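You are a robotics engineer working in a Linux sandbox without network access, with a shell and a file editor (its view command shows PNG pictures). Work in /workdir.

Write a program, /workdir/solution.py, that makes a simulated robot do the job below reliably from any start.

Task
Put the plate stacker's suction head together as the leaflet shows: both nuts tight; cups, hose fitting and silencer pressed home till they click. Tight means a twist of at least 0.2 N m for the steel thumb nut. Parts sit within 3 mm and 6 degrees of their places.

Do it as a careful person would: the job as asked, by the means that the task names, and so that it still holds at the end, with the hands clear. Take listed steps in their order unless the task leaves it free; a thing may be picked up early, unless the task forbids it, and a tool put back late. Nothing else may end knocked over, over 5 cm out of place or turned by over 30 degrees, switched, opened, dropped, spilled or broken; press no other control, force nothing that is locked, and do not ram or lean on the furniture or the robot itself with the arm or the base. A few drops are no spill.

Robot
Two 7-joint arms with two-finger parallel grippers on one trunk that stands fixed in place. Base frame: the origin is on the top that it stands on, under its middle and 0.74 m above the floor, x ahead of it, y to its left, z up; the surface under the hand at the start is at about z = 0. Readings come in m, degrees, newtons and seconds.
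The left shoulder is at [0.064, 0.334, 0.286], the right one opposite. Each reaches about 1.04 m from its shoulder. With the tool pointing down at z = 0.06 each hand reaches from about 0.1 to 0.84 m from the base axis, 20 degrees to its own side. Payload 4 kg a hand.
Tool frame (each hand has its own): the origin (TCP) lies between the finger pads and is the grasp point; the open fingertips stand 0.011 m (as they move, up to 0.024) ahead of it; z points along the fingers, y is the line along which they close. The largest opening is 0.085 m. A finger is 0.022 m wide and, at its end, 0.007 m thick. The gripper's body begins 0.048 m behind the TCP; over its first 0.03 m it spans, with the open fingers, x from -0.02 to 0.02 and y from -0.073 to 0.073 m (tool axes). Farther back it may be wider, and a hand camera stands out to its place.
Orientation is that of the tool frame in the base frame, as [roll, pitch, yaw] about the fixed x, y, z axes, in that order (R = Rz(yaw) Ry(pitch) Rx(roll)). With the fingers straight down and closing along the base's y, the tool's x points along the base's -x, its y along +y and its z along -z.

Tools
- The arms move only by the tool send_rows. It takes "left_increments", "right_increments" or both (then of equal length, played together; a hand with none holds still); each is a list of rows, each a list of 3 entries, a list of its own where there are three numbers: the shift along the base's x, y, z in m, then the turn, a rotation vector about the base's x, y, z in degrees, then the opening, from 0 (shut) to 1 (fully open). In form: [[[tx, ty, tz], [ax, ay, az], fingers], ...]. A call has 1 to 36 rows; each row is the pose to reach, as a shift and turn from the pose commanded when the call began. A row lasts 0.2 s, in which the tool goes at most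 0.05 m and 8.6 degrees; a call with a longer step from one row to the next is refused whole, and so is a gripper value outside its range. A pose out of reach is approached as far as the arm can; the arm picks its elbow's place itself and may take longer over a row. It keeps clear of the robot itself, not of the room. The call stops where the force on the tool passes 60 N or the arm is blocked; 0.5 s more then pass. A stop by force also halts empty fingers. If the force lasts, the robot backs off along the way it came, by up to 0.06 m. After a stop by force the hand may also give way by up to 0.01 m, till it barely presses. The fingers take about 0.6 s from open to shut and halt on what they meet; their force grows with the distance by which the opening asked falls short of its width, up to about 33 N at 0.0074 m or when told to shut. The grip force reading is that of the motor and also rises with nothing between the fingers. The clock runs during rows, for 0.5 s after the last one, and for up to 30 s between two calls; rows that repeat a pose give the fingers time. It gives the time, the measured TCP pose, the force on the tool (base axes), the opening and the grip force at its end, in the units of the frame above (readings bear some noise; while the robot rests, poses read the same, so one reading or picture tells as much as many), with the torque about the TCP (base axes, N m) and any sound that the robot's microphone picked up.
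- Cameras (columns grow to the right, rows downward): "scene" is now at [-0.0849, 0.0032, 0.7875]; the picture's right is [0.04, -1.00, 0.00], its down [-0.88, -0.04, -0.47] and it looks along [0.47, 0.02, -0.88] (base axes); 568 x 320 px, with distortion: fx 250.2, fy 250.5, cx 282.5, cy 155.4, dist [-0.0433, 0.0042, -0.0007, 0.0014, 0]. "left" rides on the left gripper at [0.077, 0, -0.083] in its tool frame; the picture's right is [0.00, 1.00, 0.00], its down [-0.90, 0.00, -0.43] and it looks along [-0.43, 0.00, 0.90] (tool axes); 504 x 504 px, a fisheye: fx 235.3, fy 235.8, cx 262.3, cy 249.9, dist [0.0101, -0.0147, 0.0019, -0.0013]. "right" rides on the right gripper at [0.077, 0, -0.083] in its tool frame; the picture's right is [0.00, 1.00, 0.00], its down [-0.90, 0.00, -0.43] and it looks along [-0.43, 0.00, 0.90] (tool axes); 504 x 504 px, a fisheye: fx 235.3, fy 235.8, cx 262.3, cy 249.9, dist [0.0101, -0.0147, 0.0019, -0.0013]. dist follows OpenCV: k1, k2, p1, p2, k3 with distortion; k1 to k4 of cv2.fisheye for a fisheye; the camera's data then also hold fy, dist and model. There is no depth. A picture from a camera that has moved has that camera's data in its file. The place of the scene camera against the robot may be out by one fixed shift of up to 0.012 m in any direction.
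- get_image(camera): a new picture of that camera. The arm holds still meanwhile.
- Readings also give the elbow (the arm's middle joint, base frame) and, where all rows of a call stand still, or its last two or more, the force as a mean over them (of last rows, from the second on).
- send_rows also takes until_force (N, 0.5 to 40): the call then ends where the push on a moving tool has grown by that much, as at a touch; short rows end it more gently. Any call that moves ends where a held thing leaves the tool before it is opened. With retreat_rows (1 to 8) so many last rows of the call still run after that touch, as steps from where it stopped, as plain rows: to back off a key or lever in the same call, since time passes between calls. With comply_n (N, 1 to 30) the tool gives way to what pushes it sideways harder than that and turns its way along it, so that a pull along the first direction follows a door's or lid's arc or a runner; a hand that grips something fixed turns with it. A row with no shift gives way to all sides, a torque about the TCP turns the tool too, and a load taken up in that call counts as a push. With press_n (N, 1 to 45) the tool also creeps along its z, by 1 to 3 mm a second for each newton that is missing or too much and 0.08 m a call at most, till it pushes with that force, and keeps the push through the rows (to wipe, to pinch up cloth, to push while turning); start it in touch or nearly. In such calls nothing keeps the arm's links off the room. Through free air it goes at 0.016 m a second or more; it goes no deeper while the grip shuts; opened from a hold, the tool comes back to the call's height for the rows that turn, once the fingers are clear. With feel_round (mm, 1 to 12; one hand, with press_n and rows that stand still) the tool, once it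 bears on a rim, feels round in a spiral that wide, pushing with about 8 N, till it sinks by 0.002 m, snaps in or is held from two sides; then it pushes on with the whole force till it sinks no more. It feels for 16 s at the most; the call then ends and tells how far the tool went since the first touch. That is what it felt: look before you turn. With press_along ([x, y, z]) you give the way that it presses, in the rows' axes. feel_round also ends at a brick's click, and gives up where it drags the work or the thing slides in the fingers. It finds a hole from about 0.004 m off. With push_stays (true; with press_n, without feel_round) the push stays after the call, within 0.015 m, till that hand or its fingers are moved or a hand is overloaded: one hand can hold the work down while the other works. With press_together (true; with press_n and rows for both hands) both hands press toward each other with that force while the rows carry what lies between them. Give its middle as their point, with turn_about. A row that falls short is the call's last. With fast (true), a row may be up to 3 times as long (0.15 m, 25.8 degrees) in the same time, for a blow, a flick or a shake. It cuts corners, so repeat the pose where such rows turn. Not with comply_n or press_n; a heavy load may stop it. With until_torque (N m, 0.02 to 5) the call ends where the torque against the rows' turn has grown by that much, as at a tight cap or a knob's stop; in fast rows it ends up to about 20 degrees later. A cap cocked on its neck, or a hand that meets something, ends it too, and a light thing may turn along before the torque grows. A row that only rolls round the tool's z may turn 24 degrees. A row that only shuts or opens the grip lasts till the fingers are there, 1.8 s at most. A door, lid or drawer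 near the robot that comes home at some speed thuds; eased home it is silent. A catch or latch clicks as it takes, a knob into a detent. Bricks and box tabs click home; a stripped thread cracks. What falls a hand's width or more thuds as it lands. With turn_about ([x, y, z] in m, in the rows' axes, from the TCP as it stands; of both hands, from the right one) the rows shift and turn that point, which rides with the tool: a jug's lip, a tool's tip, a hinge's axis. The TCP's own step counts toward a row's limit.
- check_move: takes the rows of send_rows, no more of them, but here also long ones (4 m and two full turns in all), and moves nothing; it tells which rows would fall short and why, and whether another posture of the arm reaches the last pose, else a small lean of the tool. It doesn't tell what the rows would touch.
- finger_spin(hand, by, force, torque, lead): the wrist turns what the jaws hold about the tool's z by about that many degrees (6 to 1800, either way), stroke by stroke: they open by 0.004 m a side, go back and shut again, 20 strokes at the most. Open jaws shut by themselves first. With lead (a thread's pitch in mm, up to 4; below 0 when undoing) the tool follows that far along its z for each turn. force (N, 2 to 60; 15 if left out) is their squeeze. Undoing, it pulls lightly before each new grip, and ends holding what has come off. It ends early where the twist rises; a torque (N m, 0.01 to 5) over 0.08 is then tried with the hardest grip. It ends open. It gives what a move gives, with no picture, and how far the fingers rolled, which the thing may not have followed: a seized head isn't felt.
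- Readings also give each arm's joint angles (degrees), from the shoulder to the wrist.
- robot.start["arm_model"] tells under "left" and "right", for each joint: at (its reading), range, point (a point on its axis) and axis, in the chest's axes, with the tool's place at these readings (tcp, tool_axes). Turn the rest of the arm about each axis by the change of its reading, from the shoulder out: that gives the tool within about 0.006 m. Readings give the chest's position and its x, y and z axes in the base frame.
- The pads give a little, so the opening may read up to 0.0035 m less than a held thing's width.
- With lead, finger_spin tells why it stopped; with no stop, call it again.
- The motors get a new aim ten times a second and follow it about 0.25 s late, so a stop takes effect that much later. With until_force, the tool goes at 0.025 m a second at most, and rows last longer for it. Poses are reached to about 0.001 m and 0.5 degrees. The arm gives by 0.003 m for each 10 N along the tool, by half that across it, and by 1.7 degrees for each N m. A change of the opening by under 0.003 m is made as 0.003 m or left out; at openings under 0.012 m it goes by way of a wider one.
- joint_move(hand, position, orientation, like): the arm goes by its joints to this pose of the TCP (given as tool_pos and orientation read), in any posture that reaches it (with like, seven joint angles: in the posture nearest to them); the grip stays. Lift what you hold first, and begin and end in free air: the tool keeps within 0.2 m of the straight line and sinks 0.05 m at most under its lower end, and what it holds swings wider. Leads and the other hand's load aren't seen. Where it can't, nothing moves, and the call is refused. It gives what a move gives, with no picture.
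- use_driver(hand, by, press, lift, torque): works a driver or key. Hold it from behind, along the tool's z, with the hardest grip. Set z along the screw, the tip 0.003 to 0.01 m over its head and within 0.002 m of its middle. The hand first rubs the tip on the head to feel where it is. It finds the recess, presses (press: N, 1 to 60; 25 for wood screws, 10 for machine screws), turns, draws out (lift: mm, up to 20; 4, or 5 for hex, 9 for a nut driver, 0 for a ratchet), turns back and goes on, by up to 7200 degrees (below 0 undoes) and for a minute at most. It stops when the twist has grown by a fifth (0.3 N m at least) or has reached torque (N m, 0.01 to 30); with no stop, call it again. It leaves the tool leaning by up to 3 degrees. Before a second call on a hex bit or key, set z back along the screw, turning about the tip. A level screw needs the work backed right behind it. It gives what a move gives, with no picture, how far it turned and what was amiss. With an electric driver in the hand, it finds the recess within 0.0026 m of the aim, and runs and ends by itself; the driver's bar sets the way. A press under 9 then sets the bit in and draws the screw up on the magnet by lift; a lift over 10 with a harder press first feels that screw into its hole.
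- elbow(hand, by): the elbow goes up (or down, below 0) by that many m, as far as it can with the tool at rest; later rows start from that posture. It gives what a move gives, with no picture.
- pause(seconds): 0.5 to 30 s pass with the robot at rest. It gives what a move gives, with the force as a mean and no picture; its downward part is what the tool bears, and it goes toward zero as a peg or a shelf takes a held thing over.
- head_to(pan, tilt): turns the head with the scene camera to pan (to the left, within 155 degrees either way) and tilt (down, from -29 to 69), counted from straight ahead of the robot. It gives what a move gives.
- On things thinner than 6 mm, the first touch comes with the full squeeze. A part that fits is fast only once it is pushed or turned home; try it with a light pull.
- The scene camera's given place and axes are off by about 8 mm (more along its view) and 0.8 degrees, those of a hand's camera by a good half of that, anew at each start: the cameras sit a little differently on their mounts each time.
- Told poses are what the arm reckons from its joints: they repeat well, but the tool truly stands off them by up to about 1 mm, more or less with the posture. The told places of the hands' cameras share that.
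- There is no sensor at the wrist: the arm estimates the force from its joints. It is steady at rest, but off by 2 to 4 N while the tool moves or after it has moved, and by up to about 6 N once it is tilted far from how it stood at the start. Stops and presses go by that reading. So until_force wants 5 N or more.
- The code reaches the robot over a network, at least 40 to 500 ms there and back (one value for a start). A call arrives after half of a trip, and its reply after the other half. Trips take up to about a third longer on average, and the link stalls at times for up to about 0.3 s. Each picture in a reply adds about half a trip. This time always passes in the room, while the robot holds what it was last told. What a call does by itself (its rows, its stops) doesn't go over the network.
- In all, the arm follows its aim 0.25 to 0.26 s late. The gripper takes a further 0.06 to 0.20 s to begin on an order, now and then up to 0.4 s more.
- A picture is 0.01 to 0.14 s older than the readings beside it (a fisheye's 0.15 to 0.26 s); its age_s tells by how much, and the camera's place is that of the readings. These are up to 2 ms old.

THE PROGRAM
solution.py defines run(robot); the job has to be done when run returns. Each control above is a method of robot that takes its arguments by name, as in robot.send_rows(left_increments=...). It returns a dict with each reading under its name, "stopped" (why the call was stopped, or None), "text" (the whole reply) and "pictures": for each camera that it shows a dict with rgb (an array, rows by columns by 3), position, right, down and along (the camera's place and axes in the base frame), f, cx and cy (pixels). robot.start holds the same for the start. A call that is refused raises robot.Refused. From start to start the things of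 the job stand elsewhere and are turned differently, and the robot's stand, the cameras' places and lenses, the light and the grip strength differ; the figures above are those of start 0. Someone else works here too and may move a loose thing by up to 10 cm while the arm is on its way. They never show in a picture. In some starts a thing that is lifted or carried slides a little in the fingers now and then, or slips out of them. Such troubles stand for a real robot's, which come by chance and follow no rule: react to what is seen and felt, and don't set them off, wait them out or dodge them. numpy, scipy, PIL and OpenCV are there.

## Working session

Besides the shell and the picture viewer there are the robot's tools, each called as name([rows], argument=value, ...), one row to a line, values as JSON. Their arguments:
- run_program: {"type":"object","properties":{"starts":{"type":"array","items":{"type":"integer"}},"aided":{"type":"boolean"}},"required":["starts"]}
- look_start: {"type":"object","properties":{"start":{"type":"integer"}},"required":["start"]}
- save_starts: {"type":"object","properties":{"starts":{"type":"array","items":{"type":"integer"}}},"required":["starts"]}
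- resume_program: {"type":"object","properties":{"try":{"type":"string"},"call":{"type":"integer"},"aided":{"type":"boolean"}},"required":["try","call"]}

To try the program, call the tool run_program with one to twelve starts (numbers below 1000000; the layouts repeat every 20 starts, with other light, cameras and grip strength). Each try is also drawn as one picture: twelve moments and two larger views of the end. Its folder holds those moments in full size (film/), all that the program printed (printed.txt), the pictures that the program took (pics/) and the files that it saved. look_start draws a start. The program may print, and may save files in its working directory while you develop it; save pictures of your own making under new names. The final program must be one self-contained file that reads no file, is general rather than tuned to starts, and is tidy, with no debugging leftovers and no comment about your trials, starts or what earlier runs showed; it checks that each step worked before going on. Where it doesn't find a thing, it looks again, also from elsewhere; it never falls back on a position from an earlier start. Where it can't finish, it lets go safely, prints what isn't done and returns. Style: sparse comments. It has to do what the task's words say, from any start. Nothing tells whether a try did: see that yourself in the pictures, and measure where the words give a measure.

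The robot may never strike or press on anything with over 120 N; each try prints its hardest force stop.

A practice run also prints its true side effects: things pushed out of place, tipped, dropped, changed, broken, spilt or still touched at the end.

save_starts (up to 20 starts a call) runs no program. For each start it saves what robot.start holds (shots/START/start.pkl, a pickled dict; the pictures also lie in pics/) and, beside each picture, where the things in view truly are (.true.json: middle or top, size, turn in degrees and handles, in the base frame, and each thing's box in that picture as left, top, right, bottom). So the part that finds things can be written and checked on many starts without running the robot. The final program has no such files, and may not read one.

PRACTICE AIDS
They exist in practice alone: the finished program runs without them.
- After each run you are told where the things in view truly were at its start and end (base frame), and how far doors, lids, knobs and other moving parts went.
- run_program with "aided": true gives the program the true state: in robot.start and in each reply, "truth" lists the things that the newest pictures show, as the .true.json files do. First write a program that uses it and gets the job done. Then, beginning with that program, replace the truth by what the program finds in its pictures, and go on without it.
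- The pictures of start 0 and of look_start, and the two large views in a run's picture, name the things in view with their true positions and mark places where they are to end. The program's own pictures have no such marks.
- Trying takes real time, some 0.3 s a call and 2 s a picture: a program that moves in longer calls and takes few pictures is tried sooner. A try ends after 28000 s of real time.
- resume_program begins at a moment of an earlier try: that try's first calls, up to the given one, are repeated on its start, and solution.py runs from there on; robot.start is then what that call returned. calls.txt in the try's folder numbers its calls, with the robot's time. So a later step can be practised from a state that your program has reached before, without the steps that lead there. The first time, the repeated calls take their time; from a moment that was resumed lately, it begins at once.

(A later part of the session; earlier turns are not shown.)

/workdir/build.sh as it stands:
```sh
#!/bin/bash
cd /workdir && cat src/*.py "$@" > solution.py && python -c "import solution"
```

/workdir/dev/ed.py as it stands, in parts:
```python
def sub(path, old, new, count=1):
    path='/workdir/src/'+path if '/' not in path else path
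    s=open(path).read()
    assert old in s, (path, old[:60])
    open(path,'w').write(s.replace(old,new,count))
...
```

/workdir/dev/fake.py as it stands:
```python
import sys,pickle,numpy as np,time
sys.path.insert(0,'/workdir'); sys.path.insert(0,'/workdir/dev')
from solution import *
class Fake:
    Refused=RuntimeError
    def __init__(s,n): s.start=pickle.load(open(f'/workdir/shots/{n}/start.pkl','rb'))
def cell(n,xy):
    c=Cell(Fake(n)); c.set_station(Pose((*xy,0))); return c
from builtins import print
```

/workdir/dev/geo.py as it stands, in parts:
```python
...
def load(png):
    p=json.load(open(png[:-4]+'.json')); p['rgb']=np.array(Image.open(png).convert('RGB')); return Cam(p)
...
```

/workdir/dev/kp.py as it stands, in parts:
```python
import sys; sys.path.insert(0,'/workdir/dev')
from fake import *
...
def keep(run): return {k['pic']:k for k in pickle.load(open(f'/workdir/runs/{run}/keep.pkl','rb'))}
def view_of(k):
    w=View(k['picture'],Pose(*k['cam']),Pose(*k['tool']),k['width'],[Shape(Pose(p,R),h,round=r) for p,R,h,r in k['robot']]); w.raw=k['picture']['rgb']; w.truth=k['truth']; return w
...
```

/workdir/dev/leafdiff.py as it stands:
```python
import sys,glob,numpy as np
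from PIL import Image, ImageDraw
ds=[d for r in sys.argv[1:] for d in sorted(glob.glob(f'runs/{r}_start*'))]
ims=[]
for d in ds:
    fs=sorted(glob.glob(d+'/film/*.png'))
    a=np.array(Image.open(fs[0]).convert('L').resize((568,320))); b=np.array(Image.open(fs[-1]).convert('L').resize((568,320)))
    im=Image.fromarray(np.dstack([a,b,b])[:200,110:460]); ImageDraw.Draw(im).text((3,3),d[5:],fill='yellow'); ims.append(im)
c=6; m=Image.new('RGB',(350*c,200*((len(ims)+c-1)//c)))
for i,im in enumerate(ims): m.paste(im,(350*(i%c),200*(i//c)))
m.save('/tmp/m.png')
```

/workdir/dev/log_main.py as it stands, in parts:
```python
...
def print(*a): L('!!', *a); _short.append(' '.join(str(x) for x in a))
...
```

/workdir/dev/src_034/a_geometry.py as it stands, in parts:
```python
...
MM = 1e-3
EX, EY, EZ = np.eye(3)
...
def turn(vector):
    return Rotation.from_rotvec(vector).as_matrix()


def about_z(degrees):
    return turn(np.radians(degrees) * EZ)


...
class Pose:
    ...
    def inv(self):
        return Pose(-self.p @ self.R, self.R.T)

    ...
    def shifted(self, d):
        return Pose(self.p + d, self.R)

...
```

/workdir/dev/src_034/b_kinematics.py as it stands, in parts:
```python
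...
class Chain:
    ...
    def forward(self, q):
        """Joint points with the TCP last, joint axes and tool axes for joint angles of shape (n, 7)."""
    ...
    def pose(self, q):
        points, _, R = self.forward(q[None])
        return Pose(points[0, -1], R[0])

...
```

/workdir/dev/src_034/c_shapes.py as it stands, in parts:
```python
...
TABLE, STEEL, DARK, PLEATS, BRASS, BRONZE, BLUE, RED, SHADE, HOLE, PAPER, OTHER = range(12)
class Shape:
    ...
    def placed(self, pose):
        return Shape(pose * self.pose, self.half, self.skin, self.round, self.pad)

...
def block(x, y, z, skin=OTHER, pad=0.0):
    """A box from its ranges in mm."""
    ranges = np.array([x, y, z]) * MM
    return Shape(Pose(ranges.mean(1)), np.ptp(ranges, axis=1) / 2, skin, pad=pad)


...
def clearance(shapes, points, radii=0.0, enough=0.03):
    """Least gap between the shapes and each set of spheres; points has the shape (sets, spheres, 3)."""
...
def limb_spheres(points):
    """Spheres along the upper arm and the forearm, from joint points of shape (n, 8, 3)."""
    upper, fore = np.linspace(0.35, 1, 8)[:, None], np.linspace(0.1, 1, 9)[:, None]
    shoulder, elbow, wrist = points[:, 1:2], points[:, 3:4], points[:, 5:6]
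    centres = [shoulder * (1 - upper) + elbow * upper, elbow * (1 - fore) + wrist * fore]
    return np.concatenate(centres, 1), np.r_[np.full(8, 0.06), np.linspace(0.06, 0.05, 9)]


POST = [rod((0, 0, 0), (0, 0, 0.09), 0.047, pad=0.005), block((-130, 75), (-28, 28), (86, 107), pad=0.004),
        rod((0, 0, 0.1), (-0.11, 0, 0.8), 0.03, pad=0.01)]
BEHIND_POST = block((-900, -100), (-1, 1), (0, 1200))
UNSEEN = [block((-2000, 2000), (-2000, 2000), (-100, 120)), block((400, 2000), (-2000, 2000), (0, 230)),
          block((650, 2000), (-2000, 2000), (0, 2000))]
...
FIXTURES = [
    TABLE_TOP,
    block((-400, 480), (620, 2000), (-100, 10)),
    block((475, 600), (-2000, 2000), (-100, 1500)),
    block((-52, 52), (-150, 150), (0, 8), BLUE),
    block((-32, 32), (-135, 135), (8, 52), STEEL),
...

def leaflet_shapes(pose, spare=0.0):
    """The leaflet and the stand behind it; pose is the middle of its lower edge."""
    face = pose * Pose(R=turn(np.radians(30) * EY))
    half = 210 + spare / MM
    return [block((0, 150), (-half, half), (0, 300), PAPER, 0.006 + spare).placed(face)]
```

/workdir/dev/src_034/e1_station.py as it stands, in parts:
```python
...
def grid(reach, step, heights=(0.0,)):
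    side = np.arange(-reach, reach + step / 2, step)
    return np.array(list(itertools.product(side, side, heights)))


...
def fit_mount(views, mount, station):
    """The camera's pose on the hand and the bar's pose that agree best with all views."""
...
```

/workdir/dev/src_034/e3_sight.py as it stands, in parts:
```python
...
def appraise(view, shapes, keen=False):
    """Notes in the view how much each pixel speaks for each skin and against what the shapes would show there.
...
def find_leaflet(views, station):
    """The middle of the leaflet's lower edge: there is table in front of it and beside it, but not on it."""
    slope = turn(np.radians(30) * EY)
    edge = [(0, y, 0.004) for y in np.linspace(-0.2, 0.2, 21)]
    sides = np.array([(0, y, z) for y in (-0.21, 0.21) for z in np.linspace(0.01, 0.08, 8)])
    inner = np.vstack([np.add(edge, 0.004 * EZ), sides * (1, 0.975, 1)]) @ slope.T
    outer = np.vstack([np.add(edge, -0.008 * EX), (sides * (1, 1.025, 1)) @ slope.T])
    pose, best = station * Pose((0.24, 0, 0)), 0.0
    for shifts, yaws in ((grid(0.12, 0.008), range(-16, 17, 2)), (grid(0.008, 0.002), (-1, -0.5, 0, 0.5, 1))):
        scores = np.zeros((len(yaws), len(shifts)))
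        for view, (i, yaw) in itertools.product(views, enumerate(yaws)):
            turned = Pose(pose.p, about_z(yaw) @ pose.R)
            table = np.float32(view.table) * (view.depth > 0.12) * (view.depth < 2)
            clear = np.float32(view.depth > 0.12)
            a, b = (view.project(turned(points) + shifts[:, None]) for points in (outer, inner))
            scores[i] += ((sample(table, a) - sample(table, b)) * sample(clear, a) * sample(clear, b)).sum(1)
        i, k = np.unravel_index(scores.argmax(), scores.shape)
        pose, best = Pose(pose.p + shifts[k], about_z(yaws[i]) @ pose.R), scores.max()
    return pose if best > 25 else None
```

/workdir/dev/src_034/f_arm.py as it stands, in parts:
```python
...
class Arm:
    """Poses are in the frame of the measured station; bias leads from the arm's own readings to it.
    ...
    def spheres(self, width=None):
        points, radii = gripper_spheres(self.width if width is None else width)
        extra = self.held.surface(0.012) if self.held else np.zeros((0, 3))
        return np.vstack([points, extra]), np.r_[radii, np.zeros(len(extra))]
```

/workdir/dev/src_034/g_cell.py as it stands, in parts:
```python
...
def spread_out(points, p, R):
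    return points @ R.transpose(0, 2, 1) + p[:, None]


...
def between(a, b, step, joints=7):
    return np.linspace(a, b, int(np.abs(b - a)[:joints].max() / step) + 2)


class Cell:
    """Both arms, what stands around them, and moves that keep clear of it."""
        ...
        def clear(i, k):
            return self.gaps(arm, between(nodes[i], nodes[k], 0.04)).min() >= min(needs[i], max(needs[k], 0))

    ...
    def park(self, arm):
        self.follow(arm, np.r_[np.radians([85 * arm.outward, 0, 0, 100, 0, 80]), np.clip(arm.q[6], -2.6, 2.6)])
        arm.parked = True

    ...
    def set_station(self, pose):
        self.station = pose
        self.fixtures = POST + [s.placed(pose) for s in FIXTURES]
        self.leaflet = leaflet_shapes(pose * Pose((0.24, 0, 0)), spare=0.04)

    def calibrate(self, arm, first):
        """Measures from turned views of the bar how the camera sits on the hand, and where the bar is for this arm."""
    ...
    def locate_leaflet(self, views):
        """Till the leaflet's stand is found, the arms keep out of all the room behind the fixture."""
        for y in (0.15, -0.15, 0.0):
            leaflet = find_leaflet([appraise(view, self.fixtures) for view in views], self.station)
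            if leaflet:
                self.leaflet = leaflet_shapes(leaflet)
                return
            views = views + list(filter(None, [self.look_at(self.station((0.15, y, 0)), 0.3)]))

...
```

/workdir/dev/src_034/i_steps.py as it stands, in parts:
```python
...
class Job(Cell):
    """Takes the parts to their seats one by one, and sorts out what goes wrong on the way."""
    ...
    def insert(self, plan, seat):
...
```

View /tmp/m.png

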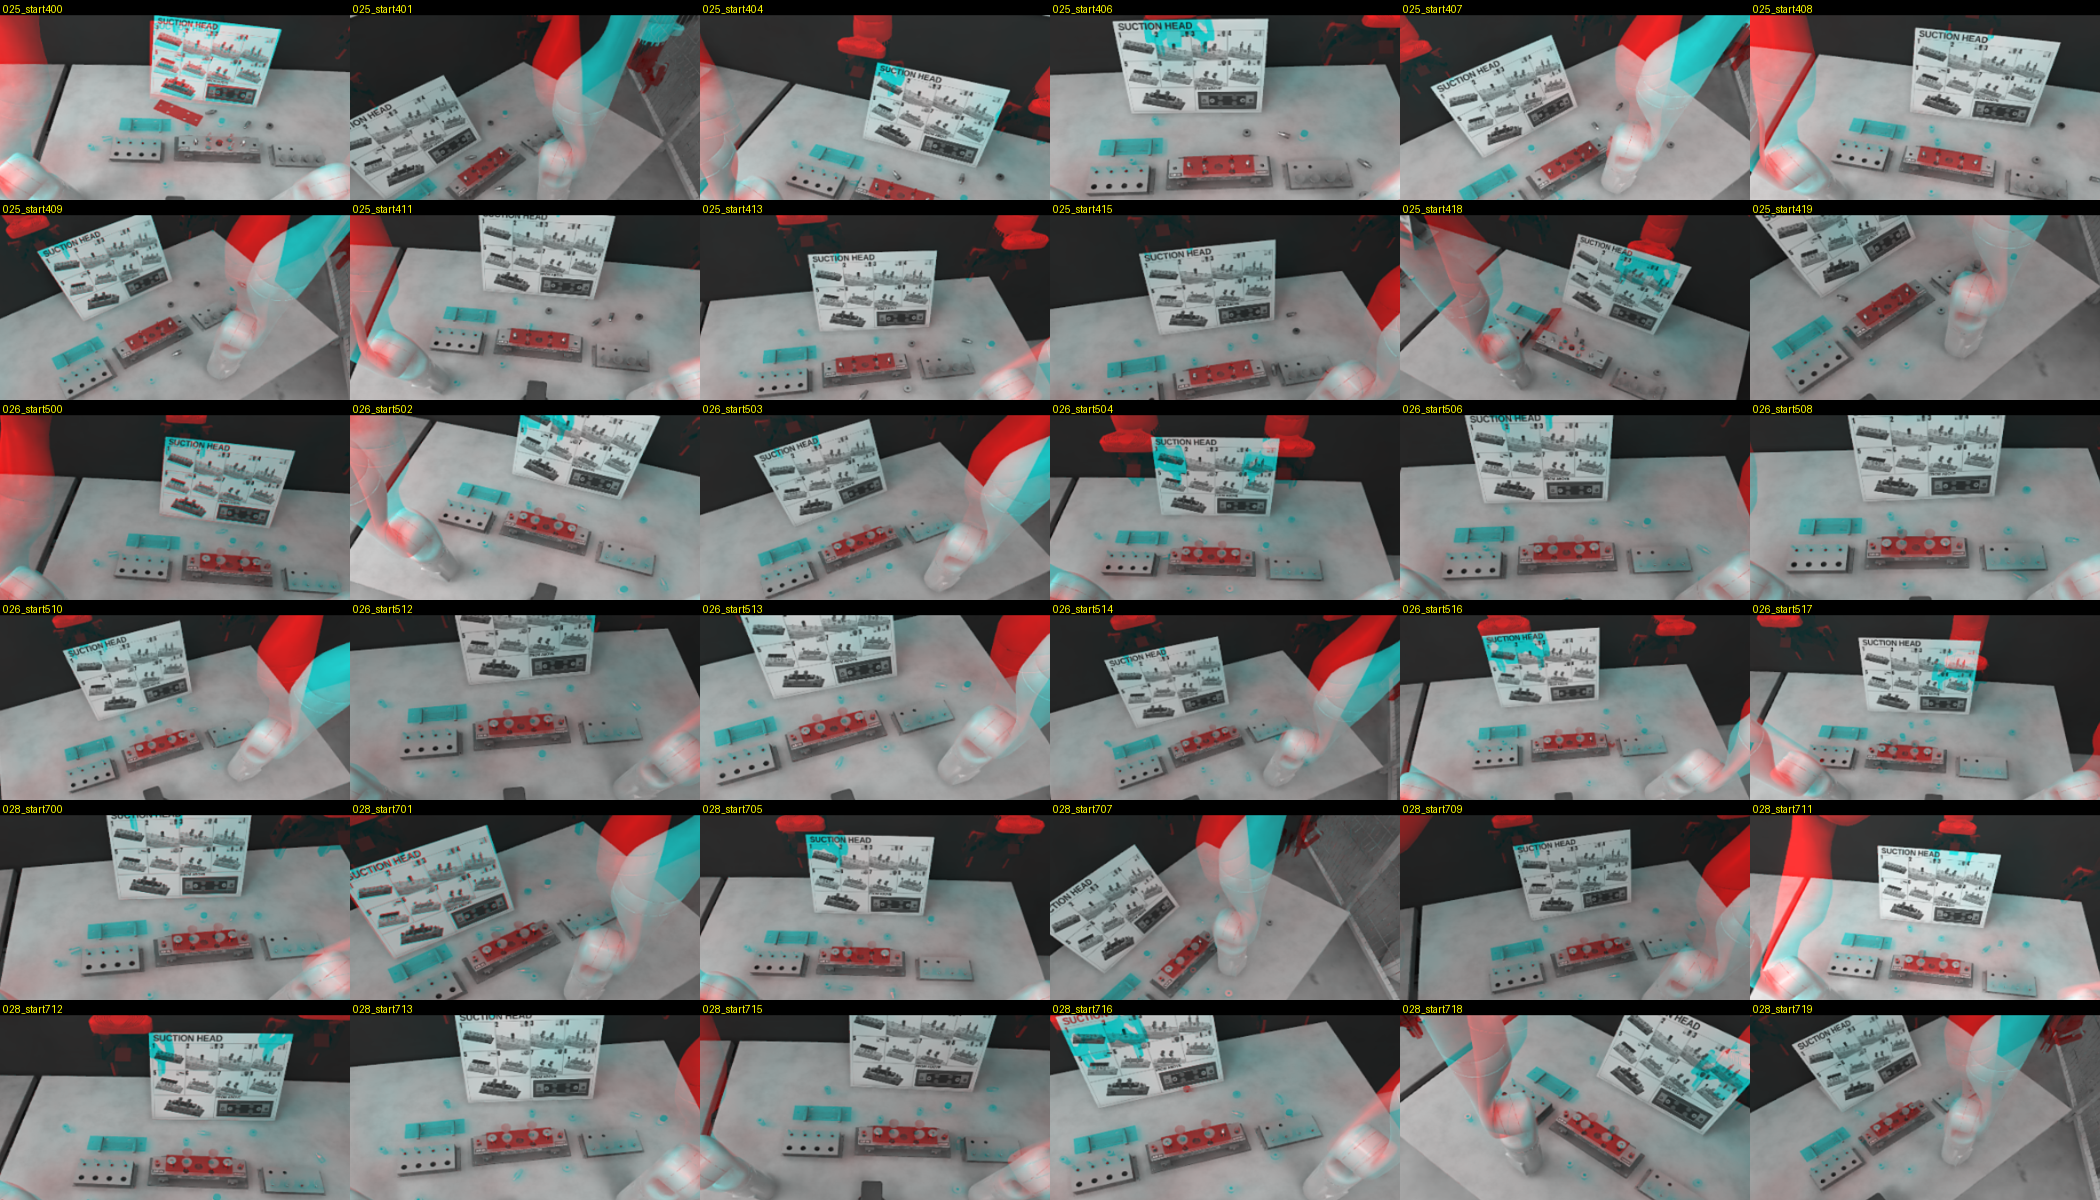

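```bash
cd /workdir && cat > /tmp/e.py <<'EOF'
import sys; sys.path.insert(0,'/workdir/dev')
from ed import *
sub('src/c_shapes.py','''def leaflet_shapes(pose, spare=0.0):
    """The leaflet and the stand behind it; pose is the middle of its lower edge."""
    face = pose * Pose(R=turn(np.radians(30) * EY))
    half = 210 + spare / MM
    return [block((0, 150), (-half, half), (0, 300), PAPER, 0.006 + spare).placed(face)]
''','''def leaflet_shape(pose, half=210):
    """The leaflet and the stand behind it; pose is the middle of its lower edge."""
    return block((0, 150), (-half, half), (0, 300), PAPER, 0.006).placed(pose * Pose(R=turn(np.radians(30) * EY)))


LEAFLET_ROOM = [leaflet_shape(Pose((0.125, 0, 0)), 450), block((275, 475), (-450, 450), (0, 265), PAPER)]
''')
sub('src/c_shapes.py','block((400, 2000), (-2000, 2000), (0, 230))','block((400, 2000), (-2000, 2000), (0, 260))')
sub('src/g_cell.py','self.leaflet = leaflet_shapes(pose * Pose((0.24, 0, 0)), spare=0.04)','self.leaflet = [s.placed(pose) for s in LEAFLET_ROOM]')
sub('src/g_cell.py','self.leaflet = leaflet_shapes(leaflet)','self.leaflet = [leaflet_shape(leaflet)]')
sub('src/e3_sight.py','''    pose, best = station * Pose((0.24, 0, 0)), 0.0
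    for shifts, yaws in ((grid(0.12, 0.008), range(-16, 17, 2)), (grid(0.008, 0.002), (-1, -0.5, 0, 0.5, 1))):
''','''    pose, best = station * Pose((0.23, 0, 0)), 0.0
    wide = np.array([shift for shift in grid(0.224, 0.008) if abs(shift[0]) < 0.125]) @ station.R.T
    for shifts, yaws in ((wide, range(-16, 17, 2)), (grid(0.008, 0.002), (-1, -0.5, 0, 0.5, 1))):
''')
EOF
cat dev/ed.py; python /tmp/e.py; ./build.sh; sed -i 's/return leaflet_shapes(Pose(\*pickle.load(open(f,.rb.))))/return [leaflet_shape(Pose(*pickle.load(open(f,"rb"))))]/' dev/kp.py; grep -n leaflet_shape dev/*.py | grep -v solution_; sed -n 1,60p dev/log_main.py
```

```text
def sub(path, old, new, count=1):
    path='/workdir/src/'+path if '/' not in path else path
    s=open(path).read()
    assert old in s, (path, old[:60])
    open(path,'w').write(s.replace(old,new,count))
def between(path, a, b, new):
    path='/workdir/src/'+path if '/' not in path else path
    s=open(path).read(); i=s.index(a); j=s.index(b,i) if b else len(s)
    open(path,'w').write(s[:i]+new+s[j:])
dev/colours.py:12:    shapes=[(s,'fix%d'%s.skin) for s in POST+[s.placed(st) for s in FIXTURES]+leaflet_shapes(st*Pose((.24,0,0)),.04)]+[(s,p.kind.name+str(s.skin)) for p in parts for s in p.shapes()]
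dev/kp.py:12:    return [leaflet_shape(Pose(*pickle.load(open(f,"rb"))))]
dev/phys2_main.py:60:    c.leaflet = leaflet_shapes(c.station * Pose((0.26, 0, 0)))
dev/phys_main.py:54:    c.leaflet = leaflet_shapes(c.station * Pose((0.26, 0, 0)))
dev/t_det.py:14:    c.leaflet=leaflet_shapes(find_leaflet(ws[:8],c.station))
dev/t_drop.py:5:    c=Job(Fake(0)); c.set_station(Pose((*np.array(XY[rng.integers(len(XY))])*MM,0))); c.leaflet=leaflet_shapes(c.station*Pose((0.22,0,0)))
dev/t_map.py:5:c.leaflet=leaflet_shapes(find_leaflet(ws[:8],c.station))
dev/t_plan.py:7:    d=load(s); c=Job(Fake(s)); c.set_station(Pose(*d['station'])); c.leaflet=leaflet_shapes(c.station*Pose((0.22,0,0)))
dev/t_plan2.py:7:    d=load(s); c=Job(Fake(s)); c.set_station(Pose(*d['station'])); c.leaflet=leaflet_shapes(c.station*Pose((0.22,0,0)))


NAMES = {'hose fitting': FITTING, 'dust filter': FILTER, 'guide bush': BUSH, 'plunger stem': STEM, 'steel thumb nut': NUT, 'suction cup': CUP, 'keeper plate': PLATE, 'silencer': SILENCER}
import time as _t, pickle as _p, builtins as _b, traceback as _tb
_log = []
def L(*a): _log.append(' '.join(str(x) for x in a))
def print(*a): L('!!', *a); _short.append(' '.join(str(x) for x in a))
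_short = []
def mm(v): return np.round(np.asarray(v) * 1e3, 1).tolist()
_S = dict(n=0, truth=None, pics=0, keep=[])
def _wrap(owner, name, after):
    f = owner[name] if isinstance(owner, dict) else getattr(owner, name)
    def g(*a, **k):
        r = f(*a, **k); after(r, *a, **k); return r
    if isinstance(owner, dict): owner[name] = g
    else: setattr(owner, name, g)
def _call(r, arm, control, aim, **k):
    _S['n'] += 1
    extra = {x: str(r[x])[-150:].split('; the commanded')[0].replace('the force on the tool changed by as much as was asked', 'F') if x != 'stopped' else str(r[x]).split('; the commanded')[0].replace('the force on the tool changed by as much as was asked', 'F')[:200] for x in r if not x.startswith(('stops so', 'stopped ', 'left_', 'right_', 'chest', 'head')) and x not in ('pictures', 'truth', 'text', 't') and 'joints allow' not in x and r[x]}
    opts = {x: v for x, v in k.items() if x not in ('hand', 'position', 'orientation', 'like', 'press_along') and 'increments' not in x}
    if control != 'joint_move' or extra:
        L(f"  c{_S['n']} t{r['t']:.0f} {arm.side[0]} {control[:9]} {opts or ''} p{mm(arm.pose.p - _S['job'].station.p) if _S['job'].station else ''} F{np.round(r[arm.side + '_wrist_force']).tolist()} w{arm.width * 1e3:.1f}", extra or '')
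_wrap(Arm, 'call', _call)
class _Cap(BaseException): pass
CAP = 3000
_acall = Arm.call
def _acall2(arm, control, aim, **k):
    if arm.reply['t'] > CAP: raise _Cap()
    try: return _acall(arm, control, aim, **k)
    except Refusal as e:
        L('  refused', arm.side, str(e)[:230], np.degrees(arm.q).round().tolist(), np.round(k.get('like', [])).tolist()); raise
Arm.call = _acall2
def _near(kind, p):
    t = [x for x in _S['truth'] or [] if NAMES.get(x['name']) is kind]
    if not t: return ''
    x = min(t, key=lambda x: np.linalg.norm(p - x['centre']))
    return f"truth-belief {mm(x['centre'] - p)} tilt {x['tilt']}"
def _look(v, job, arm):
    L(f"  c{_S['n']} pic {_S['pics']} {arm.side}")
    if arm.held:
        p = Part(arm.held.kind, arm.pose * arm.held.pose); L('   in hand', _near(p.kind, p.middle))
    _S['keep'].append(dict(picture=_S['picture'], truth=_S['truth'], pic=_S['pics'], cam=(v.cam.p, v.cam.R), tool=(v.tool.p, v.tool.R), width=v.width,
        robot=[(s.pose.p, s.pose.R, s.half, s.round) for s in v.robot], held=arm.held and (arm.held.kind.name, arm.held.pose.p, arm.held.pose.R),
        station=job.station and (job.station.p, job.station.R), seat=_S.get('seat'), leaflet=[(s.pose.p, s.pose.R, s.half) for s in job.leaflet], mishaps=len(job.failed), n=_S['n'], parts=[(p.kind.name, p.pose.p, p.pose.R, p.fixed) for p in job.parts]))
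_wrap(Cell, 'look', _look)
_wrap(globals(), 'measure', lambda r, views, part, *a: L('   measured', part.kind.name, mm(part.middle - _S['job'].station.p), 'tilt', round(angle(part.pose.axis, EZ)), 'share', round(r, 2), 'askew' * bool(part.askew), _near(part.kind, part.middle)))
_wrap(Planner, 'best', lambda r, planner, seat: L('   plan', r and f"{r.arm.side} {r.aim} tilt {angle(r.grasp.tool.axis, -EZ):.0f} short {r.grasp.short * 1e3:.1f} low {r.grasp.low * 1e3:.1f} open {r.pick.opening * 1e3:.0f} cost {r.cost:.1f}" + (f' onward {r.onward:.1f} to {mm(r.place.part.p - planner.cell.station.p)} {r.place.part.axis.round(1)}' if r.aim != 'seat' else '')))
_wrap(globals(), 'bar_offset', lambda r, *a: np.abs(r).max() > 0.001 and L('   bar offset', mm(r)))
def _shows(r, view, part, shapes):
    t = Part(part.kind, part.pose); share = refine([view], t, shapes, np.r_[0.0007, 0.0007, 0.002, np.radians([1, 1, 0.3])], (2.5, 1.5))
    if r or abs(part.middle[2] - 0.0385) > 0.001: L('   shows', r, round(share, 2), mm(t.middle - part.middle), _near(part.kind, part.middle))
_wrap(globals(), 'shows_at', _shows)
_wrap(Cell, 'examine', lambda r, job, s: L('   examined', s.kind.name, mm(s.middle - job.station.p), '->', r and (r.kind.name, mm(r.middle - job.station.p), 'tilt', round(angle(r.pose.axis, EZ)), 'askew' * bool(r.askew)), _near((r or s).kind, (r or s).middle)))
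_wrap(Cell, 'scan', lambda r, job, kind, p, *a: L('   scanned', mm(p - job.station.p), [(q.kind.name[-4:], np.round(mm(q.middle - job.station.p)).tolist()) for q in job.loose(kind)]))
_wrap(Job, 'lower', lambda r, *a: L('   left', mm(r)))
_wrap(Job, 'survey', lambda r, job: L('station', mm(job.station.p), [mm(a.bias) for a in job.arms], collections.Counter(p.kind.name for p in job.parts)))
_fit = Job.fit
def _fit2(job, seat):
    _S['seat'] = SEATS.index(seat); L('==', seat.kind.name, mm(seat.pose.p), 'cpu', round(_t.process_time())); return _fit(job, seat)
Job.fit = _fit2
```

save_starts(starts=[921,601,701,801,301,401,101,919,719,913,914,918,607,609,920,917,916,912,923,922])

```text
shots/921: start.pkl, pics/000_scene.true.json, pics/000_right.true.json, pics/000_left.true.json
shots/601: start.pkl, pics/000_scene.true.json, pics/000_right.true.json, pics/000_left.true.json
shots/701: start.pkl, pics/000_scene.true.json, pics/000_right.true.json, pics/000_left.true.json
shots/801: start.pkl, pics/000_scene.true.json, pics/000_right.true.json, pics/000_left.true.json
shots/301: start.pkl, pics/000_scene.true.json, pics/000_right.true.json, pics/000_left.true.json
shots/401: start.pkl, pics/000_scene.true.json, pics/000_right.true.json, pics/000_left.true.json
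shots/101: start.pkl, pics/000_scene.true.json, pics/000_right.true.json, pics/000_left.true.json
shots/919: start.pkl, pics/000_scene.true.json, pics/000_right.true.json, pics/000_left.true.json
shots/719: start.pkl, pics/000_scene.true.json, pics/000_right.true.json, pics/000_left.true.json
shots/913: start.pkl, pics/000_scene.true.json, pics/000_right.true.json, pics/000_left.true.json
shots/914: start.pkl, pics/000_scene.true.json, pics/000_right.true.json, pics/000_left.true.json
shots/918: start.pkl, pics/000_scene.true.json, pics/000_right.true.json, pics/000_left.true.json
shots/607: start.pkl, pics/000_scene.true.json, pics/000_right.true.json, pics/000_left.true.json
shots/609: start.pkl, pics/000_scene.true.json, pics/000_right.true.json, pics/000_left.true.json
shots/920: start.pkl, pics/000_scene.true.json, pics/000_right.true.json, pics/000_left.true.json
shots/917: start.pkl, pics/000_scene.true.json, pics/000_right.true.json, pics/000_left.true.json
shots/916: start.pkl, pics/000_scene.true.json, pics/000_right.true.json, pics/000_left.true.json
shots/912: start.pkl, pics/000_scene.true.json, pics/000_right.true.json, pics/000_left.true.json
shots/923: start.pkl, pics/000_scene.true.json, pics/000_right.true.json, pics/000_left.true.json
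shots/922: start.pkl, pics/000_scene.true.json, pics/000_right.true.json, pics/000_left.true.json
```

```bash
cd /workdir && cat > dev/t_survey.py <<'EOF'
import sys,glob,pickle,importlib,numpy as np,time,os
os.environ['OMP_NUM_THREADS']='1'; os.environ['OPENBLAS_NUM_THREADS']='1'
sys.path[:0]=['/workdir','/workdir/dev']
from multiprocessing import Pool
S=importlib.import_module(sys.argv[1])
LAY={0:(218,48,-4,.29,-.14),1:(151,115,-3,.29,-.24),2:(226,-12,-1,.29,.06),3:(218,-18,4,.29,-.14),4:(218,2,0,.29,.06),5:(228,-12,-1,.29,.06),6:(232,64,-2,.24,.01),7:(212,24,1.5,.19,-.24),8:(206,-42,2,.24,.01),9:(230,-26,.5,.29,-.19),10:(232,-6,1.5,.24,-.09),11:(230,24,1,.24,.01),12:(222,-54,1,.29,-.04),13:(184,-60,-4,.29,-.04),14:(190,34,-3.5,.29,-.14),15:(218,-32,-1,.24,-.09),16:(238,60,1,.29,-.04),17:(230,-20,1.5,.24,.11),18:(230,-48,1.5,.24,.21),19:(206,-80,3,.29,-.24)}
class Fake:
    Refused=RuntimeError
    def __init__(s,n): s.start=pickle.load(open(f'/workdir/shots/{n}/start.pkl','rb'))
def leaf(pose): return S.block((0,150),(-210,210),(0,300),S.PAPER).placed(pose*S.Pose(R=S.turn(np.radians(30)*S.EY)))
def one(n):
    c=S.Job(Fake(n)); x,y,yaw,X,Y=LAY[n%20]; st=S.Pose((X,Y,0))
    true=[leaf(st*S.Pose((x/1e3,y/1e3,0),S.about_z(yaw)))]
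    worst=[leaf(st*S.Pose((a,b,0))) for a in (.14,.19,.25) for b in (-.15,0,.15)]
    rec=[]; T=[0]
    def swing(arm,q):
        qs=S.between(arm.q,q,0.02); pts,_,R=arm.chain.forward(qs); loc,rad=arm.spheres()
        g=[min(S.clearance(sh,S.spread_out(loc,pts[:,-1],R),rad,0.2).min(),S.clearance(sh,*S.limb_spheres(pts),0.2).min()) for sh in (true,worst)]
        rec.append(g); T[0]+=np.degrees(np.abs(q-arm.q).max())/20
        arm.q=q; arm.told=arm.aim=arm.chain.pose(q); arm.parked=False; return {'stopped':None}
    S.Arm.swing=swing; S.Arm.set_width=lambda a,w:None
    views=[]
    S.Cell.look=lambda c,a: views.append(1)
    class Done(Exception): pass
    def fm(*a): raise Done
    S.fit_mount=fm; t0=time.time(); out=[]
    try:
        c.park(c.arms[1]); c.park(c.arms[0]); out.append(np.round(np.min(rec,0)*1e3)); rec.clear()
        rng=np.random.default_rng(n); c.set_station(S.Pose(st.p+np.r_[rng.uniform(-.012,.012,2),0],S.about_z(rng.uniform(-2,2))))
        for arm in c.arms:
            try: c.calibrate(arm,True)
            except Done: pass
            c.set_station(st)
        out.append(np.round(np.min(rec,0)*1e3))
    except S.Trouble as t: out.append(str(t))
    return n,*out,len(views),round(T[0]),round(time.time()-t0,1)
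if __name__=='__main__':
    ns=sorted((int(d.split('/')[-1]) for d in glob.glob('/workdir/shots/*')),key=lambda n:(n%20,n))
    with Pool(min(8,os.cpu_count())) as p:
        for r in p.imap(one,ns): print(*r)
EOF
nproc; python dev/t_survey.py solution_034 > /tmp/a.txt; python dev/t_survey.py solution > /tmp/b.txt; paste /tmp/a.txt /tmp/b.txt | column -t -s$'\t'
```

```text
2bash: column: command not found
```

```bash
cd /workdir && paste /tmp/a.txt /tmp/b.txt
```

```text
0 [163. 113.] [81. -5.] 8 62 1.6	0 [163. 113.] [128.  49.] 8 62 2.2
920 [97. 36.] [83. -2.] 8 62 1.6	920 [97. 36.] [130.  51.] 8 62 1.5
1 [55. 46.] [-12. -34.] 8 64 1.7	1 [55. 46.] [55. 37.] 8 64 1.4
101 [124. 114.] [ -4. -20.] 8 61 1.6	101 [124. 114.] [67. 48.] 8 61 1.6
301 [139. 121.] [ -1. -18.] 8 65 1.7	301 [139. 121.] [71. 52.] 8 65 1.5
401 [116. 108.] [-20. -38.] 8 62 1.6	401 [116. 108.] [45. 28.] 8 62 1.4
601 [108. 105.] [ -7. -21.] 8 65 1.7	601 [108. 105.] [66. 47.] 8 65 1.6
701 [112. 103.] [  3. -17.] 8 62 1.6	701 [112. 103.] [60. 40.] 8 62 1.4
801 [59. 49.] [  5. -14.] 8 64 1.7	801 [59. 49.] [61. 41.] 8 64 1.7
921 [61. 53.] [  4. -15.] 8 62 1.5	921 [61. 53.] [61. 41.] 8 62 1.5
2 [196. 106.] [103.  29.] 8 50 0.9	2 [196. 107.] [116.  44.] 8 50 1.0
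922 [200. 141.] [104.  29.] 8 49 1.2	922 [200. 141.] [117.  44.] 8 49 1.2
3 [88. 41.] [69. -2.] 8 61 1.2	3 [88. 41.] [120.  64.] 8 61 1.3
923 [107.  80.] [67. -4.] 8 62 1.5	923 [107.  80.] [105.  47.] 8 62 1.3
4 [200. 162.] [101.  29.] 8 50 0.9	4 [200. 162.] [113.  44.] 8 50 1.0
5 [200. 134.] [106.  30.] 8 49 1.3	5 [200. 134.] [119.  45.] 8 49 1.2
6 [110.  36.] [105.  19.] 8 56 1.1	6 [110.  36.] [112.  31.] 8 56 1.0
7 [110.  75.] [ 44. -11.] 8 63 1.5	7 [110.  75.] [117.  55.] 8 63 2.0
607 [61. 53.] [ 46. -10.] 8 64 2.2	607 [61. 53.] [61. 35.] 8 65 1.7
8 [118. 107.] [80. 17.] 8 60 1.1	8 [118. 107.] [102.  39.] 8 61 1.2
9 [166. 117.] [ 73. -27.] 8 63 1.6	9 [166. 117.] [125.  44.] 8 63 1.3
609 [136.  75.] [ 72. -28.] 8 63 1.2	609 [136.  75.] [124.  43.] 8 63 1.3
10 [129. 110.] [ 67. -18.] 8 63 1.3	10 [129. 110.] [117.  42.] 8 63 1.2
11 [70. 44.] [104.  18.] 8 58 1.4	11 [70. 44.] [115.  31.] 8 58 1.1
12 [150.  70.] [122.  42.] 8 50 1.2	12 [150.  70.] [122.  42.] 8 50 0.9
912 [200. 142.] [108.  30.] 8 49 1.2	912 [200. 142.] [108.  30.] 8 49 0.9
13 [139. 112.] [85. 36.] 8 60 1.3	13 [139. 112.] [85. 36.] 8 60 1.1
913 [105.  65.] [85. 36.] 8 59 1.4	913 [105.  65.] [85. 50.] 8 59 1.3
14 [140. 114.] [55. -7.] 8 62 1.4	14 [140. 114.] [101.  46.] 8 62 1.4
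914 [147. 111.] [54. -8.] 8 61 1.5	914 [147. 111.] [100.  46.] 8 61 1.5
15 [143.  92.] [79. -9.] 8 63 1.1	15 [143.  92.] [112.  36.] 8 63 1.4
16 [101.  45.] [117.  36.] 8 50 0.9	16 [101.  45.] [117.  36.] 8 51 1.2
916 [182.  97.] [121.  39.] 8 49 0.9	916 [182.  98.] [135.  53.] 8 50 1.0
17 [98. 18.] [ 73. -19.] 8 62 1.1	17 [98. 18.] [126.  43.] 8 62 2.1
917 [111.  38.] [ 72. -19.] 8 63 1.1	917 [111.  38.] [126.  43.] 8 63 1.7
18 [151.  97.] [86.  0.] 8 63 1.3	18 [151.  97.] [168.  94.] 8 63 1.9
918 [161.  90.] [86.  0.] 8 62 1.2	918 [161.  90.] [165.  91.] 8 62 1.9
19 [160. 111.] [ 67. -21.] 8 75 2.8	19 [160. 111.] [130.  44.] 8 76 4.0
719 [192. 115.] [ 67. -18.] 8 64 1.4	719 [192. 115.] [129.  50.] 8 64 2.1
919 [193. 115.] [ 70. -17.] 8 64 1.5	919 [193. 115.] [101.  33.] 8 64 1.5
```

```bash
cd /workdir && cat > dev/t_leaf2.py <<'EOF'
import os
os.environ['OMP_NUM_THREADS']='1'; os.environ['OPENBLAS_NUM_THREADS']='1'
import sys; sys.path.insert(0,'/workdir/dev')
from kp import *
import glob
from multiprocessing import Pool
def one(run):
    ks=keep(run); k=ks[max(ks)]
    st=Pose(*k['station']); p,R,h=k['leaflet'][0]
    face=st.inv()*Pose(p,R); foot=face((-h[0],0,-h[2]))
    fx=POST+[s.placed(st) for s in FIXTURES]
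    # calibration views have no final mount in the log: use the next ones that see the bar from above
    ns=[n for n in sorted(ks)[8:] if not ks[n]['held']][:0] or None
    ws=[]
    for n in sorted(ks)[:8]:
        w=view_of(ks[n]); ws.append(w)
    later=[view_of(ks[n]) for n in sorted(ks)[8:]]
    out=[]
    for half in (ws[:4],ws[4:]):
        mount,bar,share=fit_mount(half,half[0].tool.inv()*half[0].cam,st)
        for w in half: w.cam=w.tool.shifted(st.p-bar.p)*mount
    t0=time.time(); lf=find_leaflet([appraise(w,fx) for w in ws],st); t=time.time()-t0
    lf=lf and st.inv()*lf
    return run,np.round(foot[:2]*1e3),lf and np.round(lf.p[:2]*1e3),lf and round(np.degrees(np.arctan2(lf.R[1,0],lf.R[0,0])),1),round(t,1)
runs=[d.split('/')[-1] for r in ('028','033','032') for d in sorted(glob.glob(f'/workdir/runs/{r}_start*'))]
with Pool(2) as p:
    for r in p.imap(one,runs): print(*r,flush=True)
EOF
python dev/t_leaf2.py
```

```text
028_start700 [218.  46.] [218.  46.] -4.0 4.7
028_start701 [151. 115.] [152. 116.] -2.5 4.1
028_start705 [228. -12.] [228. -12.] -1.0 5.2
028_start707 [212.  24.] [212.  24.] 1.5 5.2
028_start709 [230. -26.] [230. -26.] 0.5 5.1
028_start711 [230.  24.] [230.  24.] 1.0 4.9
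028_start712 [222. -52.] [222. -52.] 1.5 4.7
028_start713 [184. -58.] [184. -58.] -4.5 4.7
028_start715 [218. -32.] [220. -32.] -0.5 4.8
028_start716 [236.  60.] [236.  60.] -0.0 4.7
028_start718 [230. -48.] [230. -46.] 1.0 4.7
028_start719 [206. -80.] [204. -80.] 2.5 4.4
033_start820 [218.  50.] [218.  50.] -4.5 4.7
033_start822 [226. -12.] [226. -12.] -1.0 3.9
033_start823 [218. -18.] [218. -18.] 4.5 3.4
033_start825 [228. -14.] [230. -14.] -1.0 3.4
033_start827 [212.  20.] [212.  20.] 1.5 4.1
033_start828 [206. -44.] [206. -44.] 2.5 3.7
033_start830 [236.  -8.] [236.  -8.] 1.5 3.6
033_start832 [222. -52.] [222. -52.] 1.5 3.8
033_start833 [184. -58.] [184. -56.] -4.5 3.5
033_start834 [190.  32.] [190.  32.] -3.5 3.5
033_start835 [220. -30.] [220. -30.] -1.0 3.3
033_start837 [228. -22.] [228. -22.] 1.5 3.8
032_start801 [155. 105.] [156. 106.] -4.0 3.5
032_start804 [220.   4.] [220.   4.] -0.5 3.3
032_start806 [234.  66.] [234.  66.] -1.0 3.5
032_start811 [226.  28.] [226.  24.] 1.0 3.4
032_start816 [238.  64.] [238.  58.] 1.0 3.3
032_start818 [230. -48.] [230. -48.] 1.0 3.1
```

```bash
cd /workdir && ./build.sh && awk 'length>120' solution.py | wc -l && rm -rf dev/src_035 && cp -r src dev/src_035 && cp solution.py dev/solution_035.py
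```

```text
0
```

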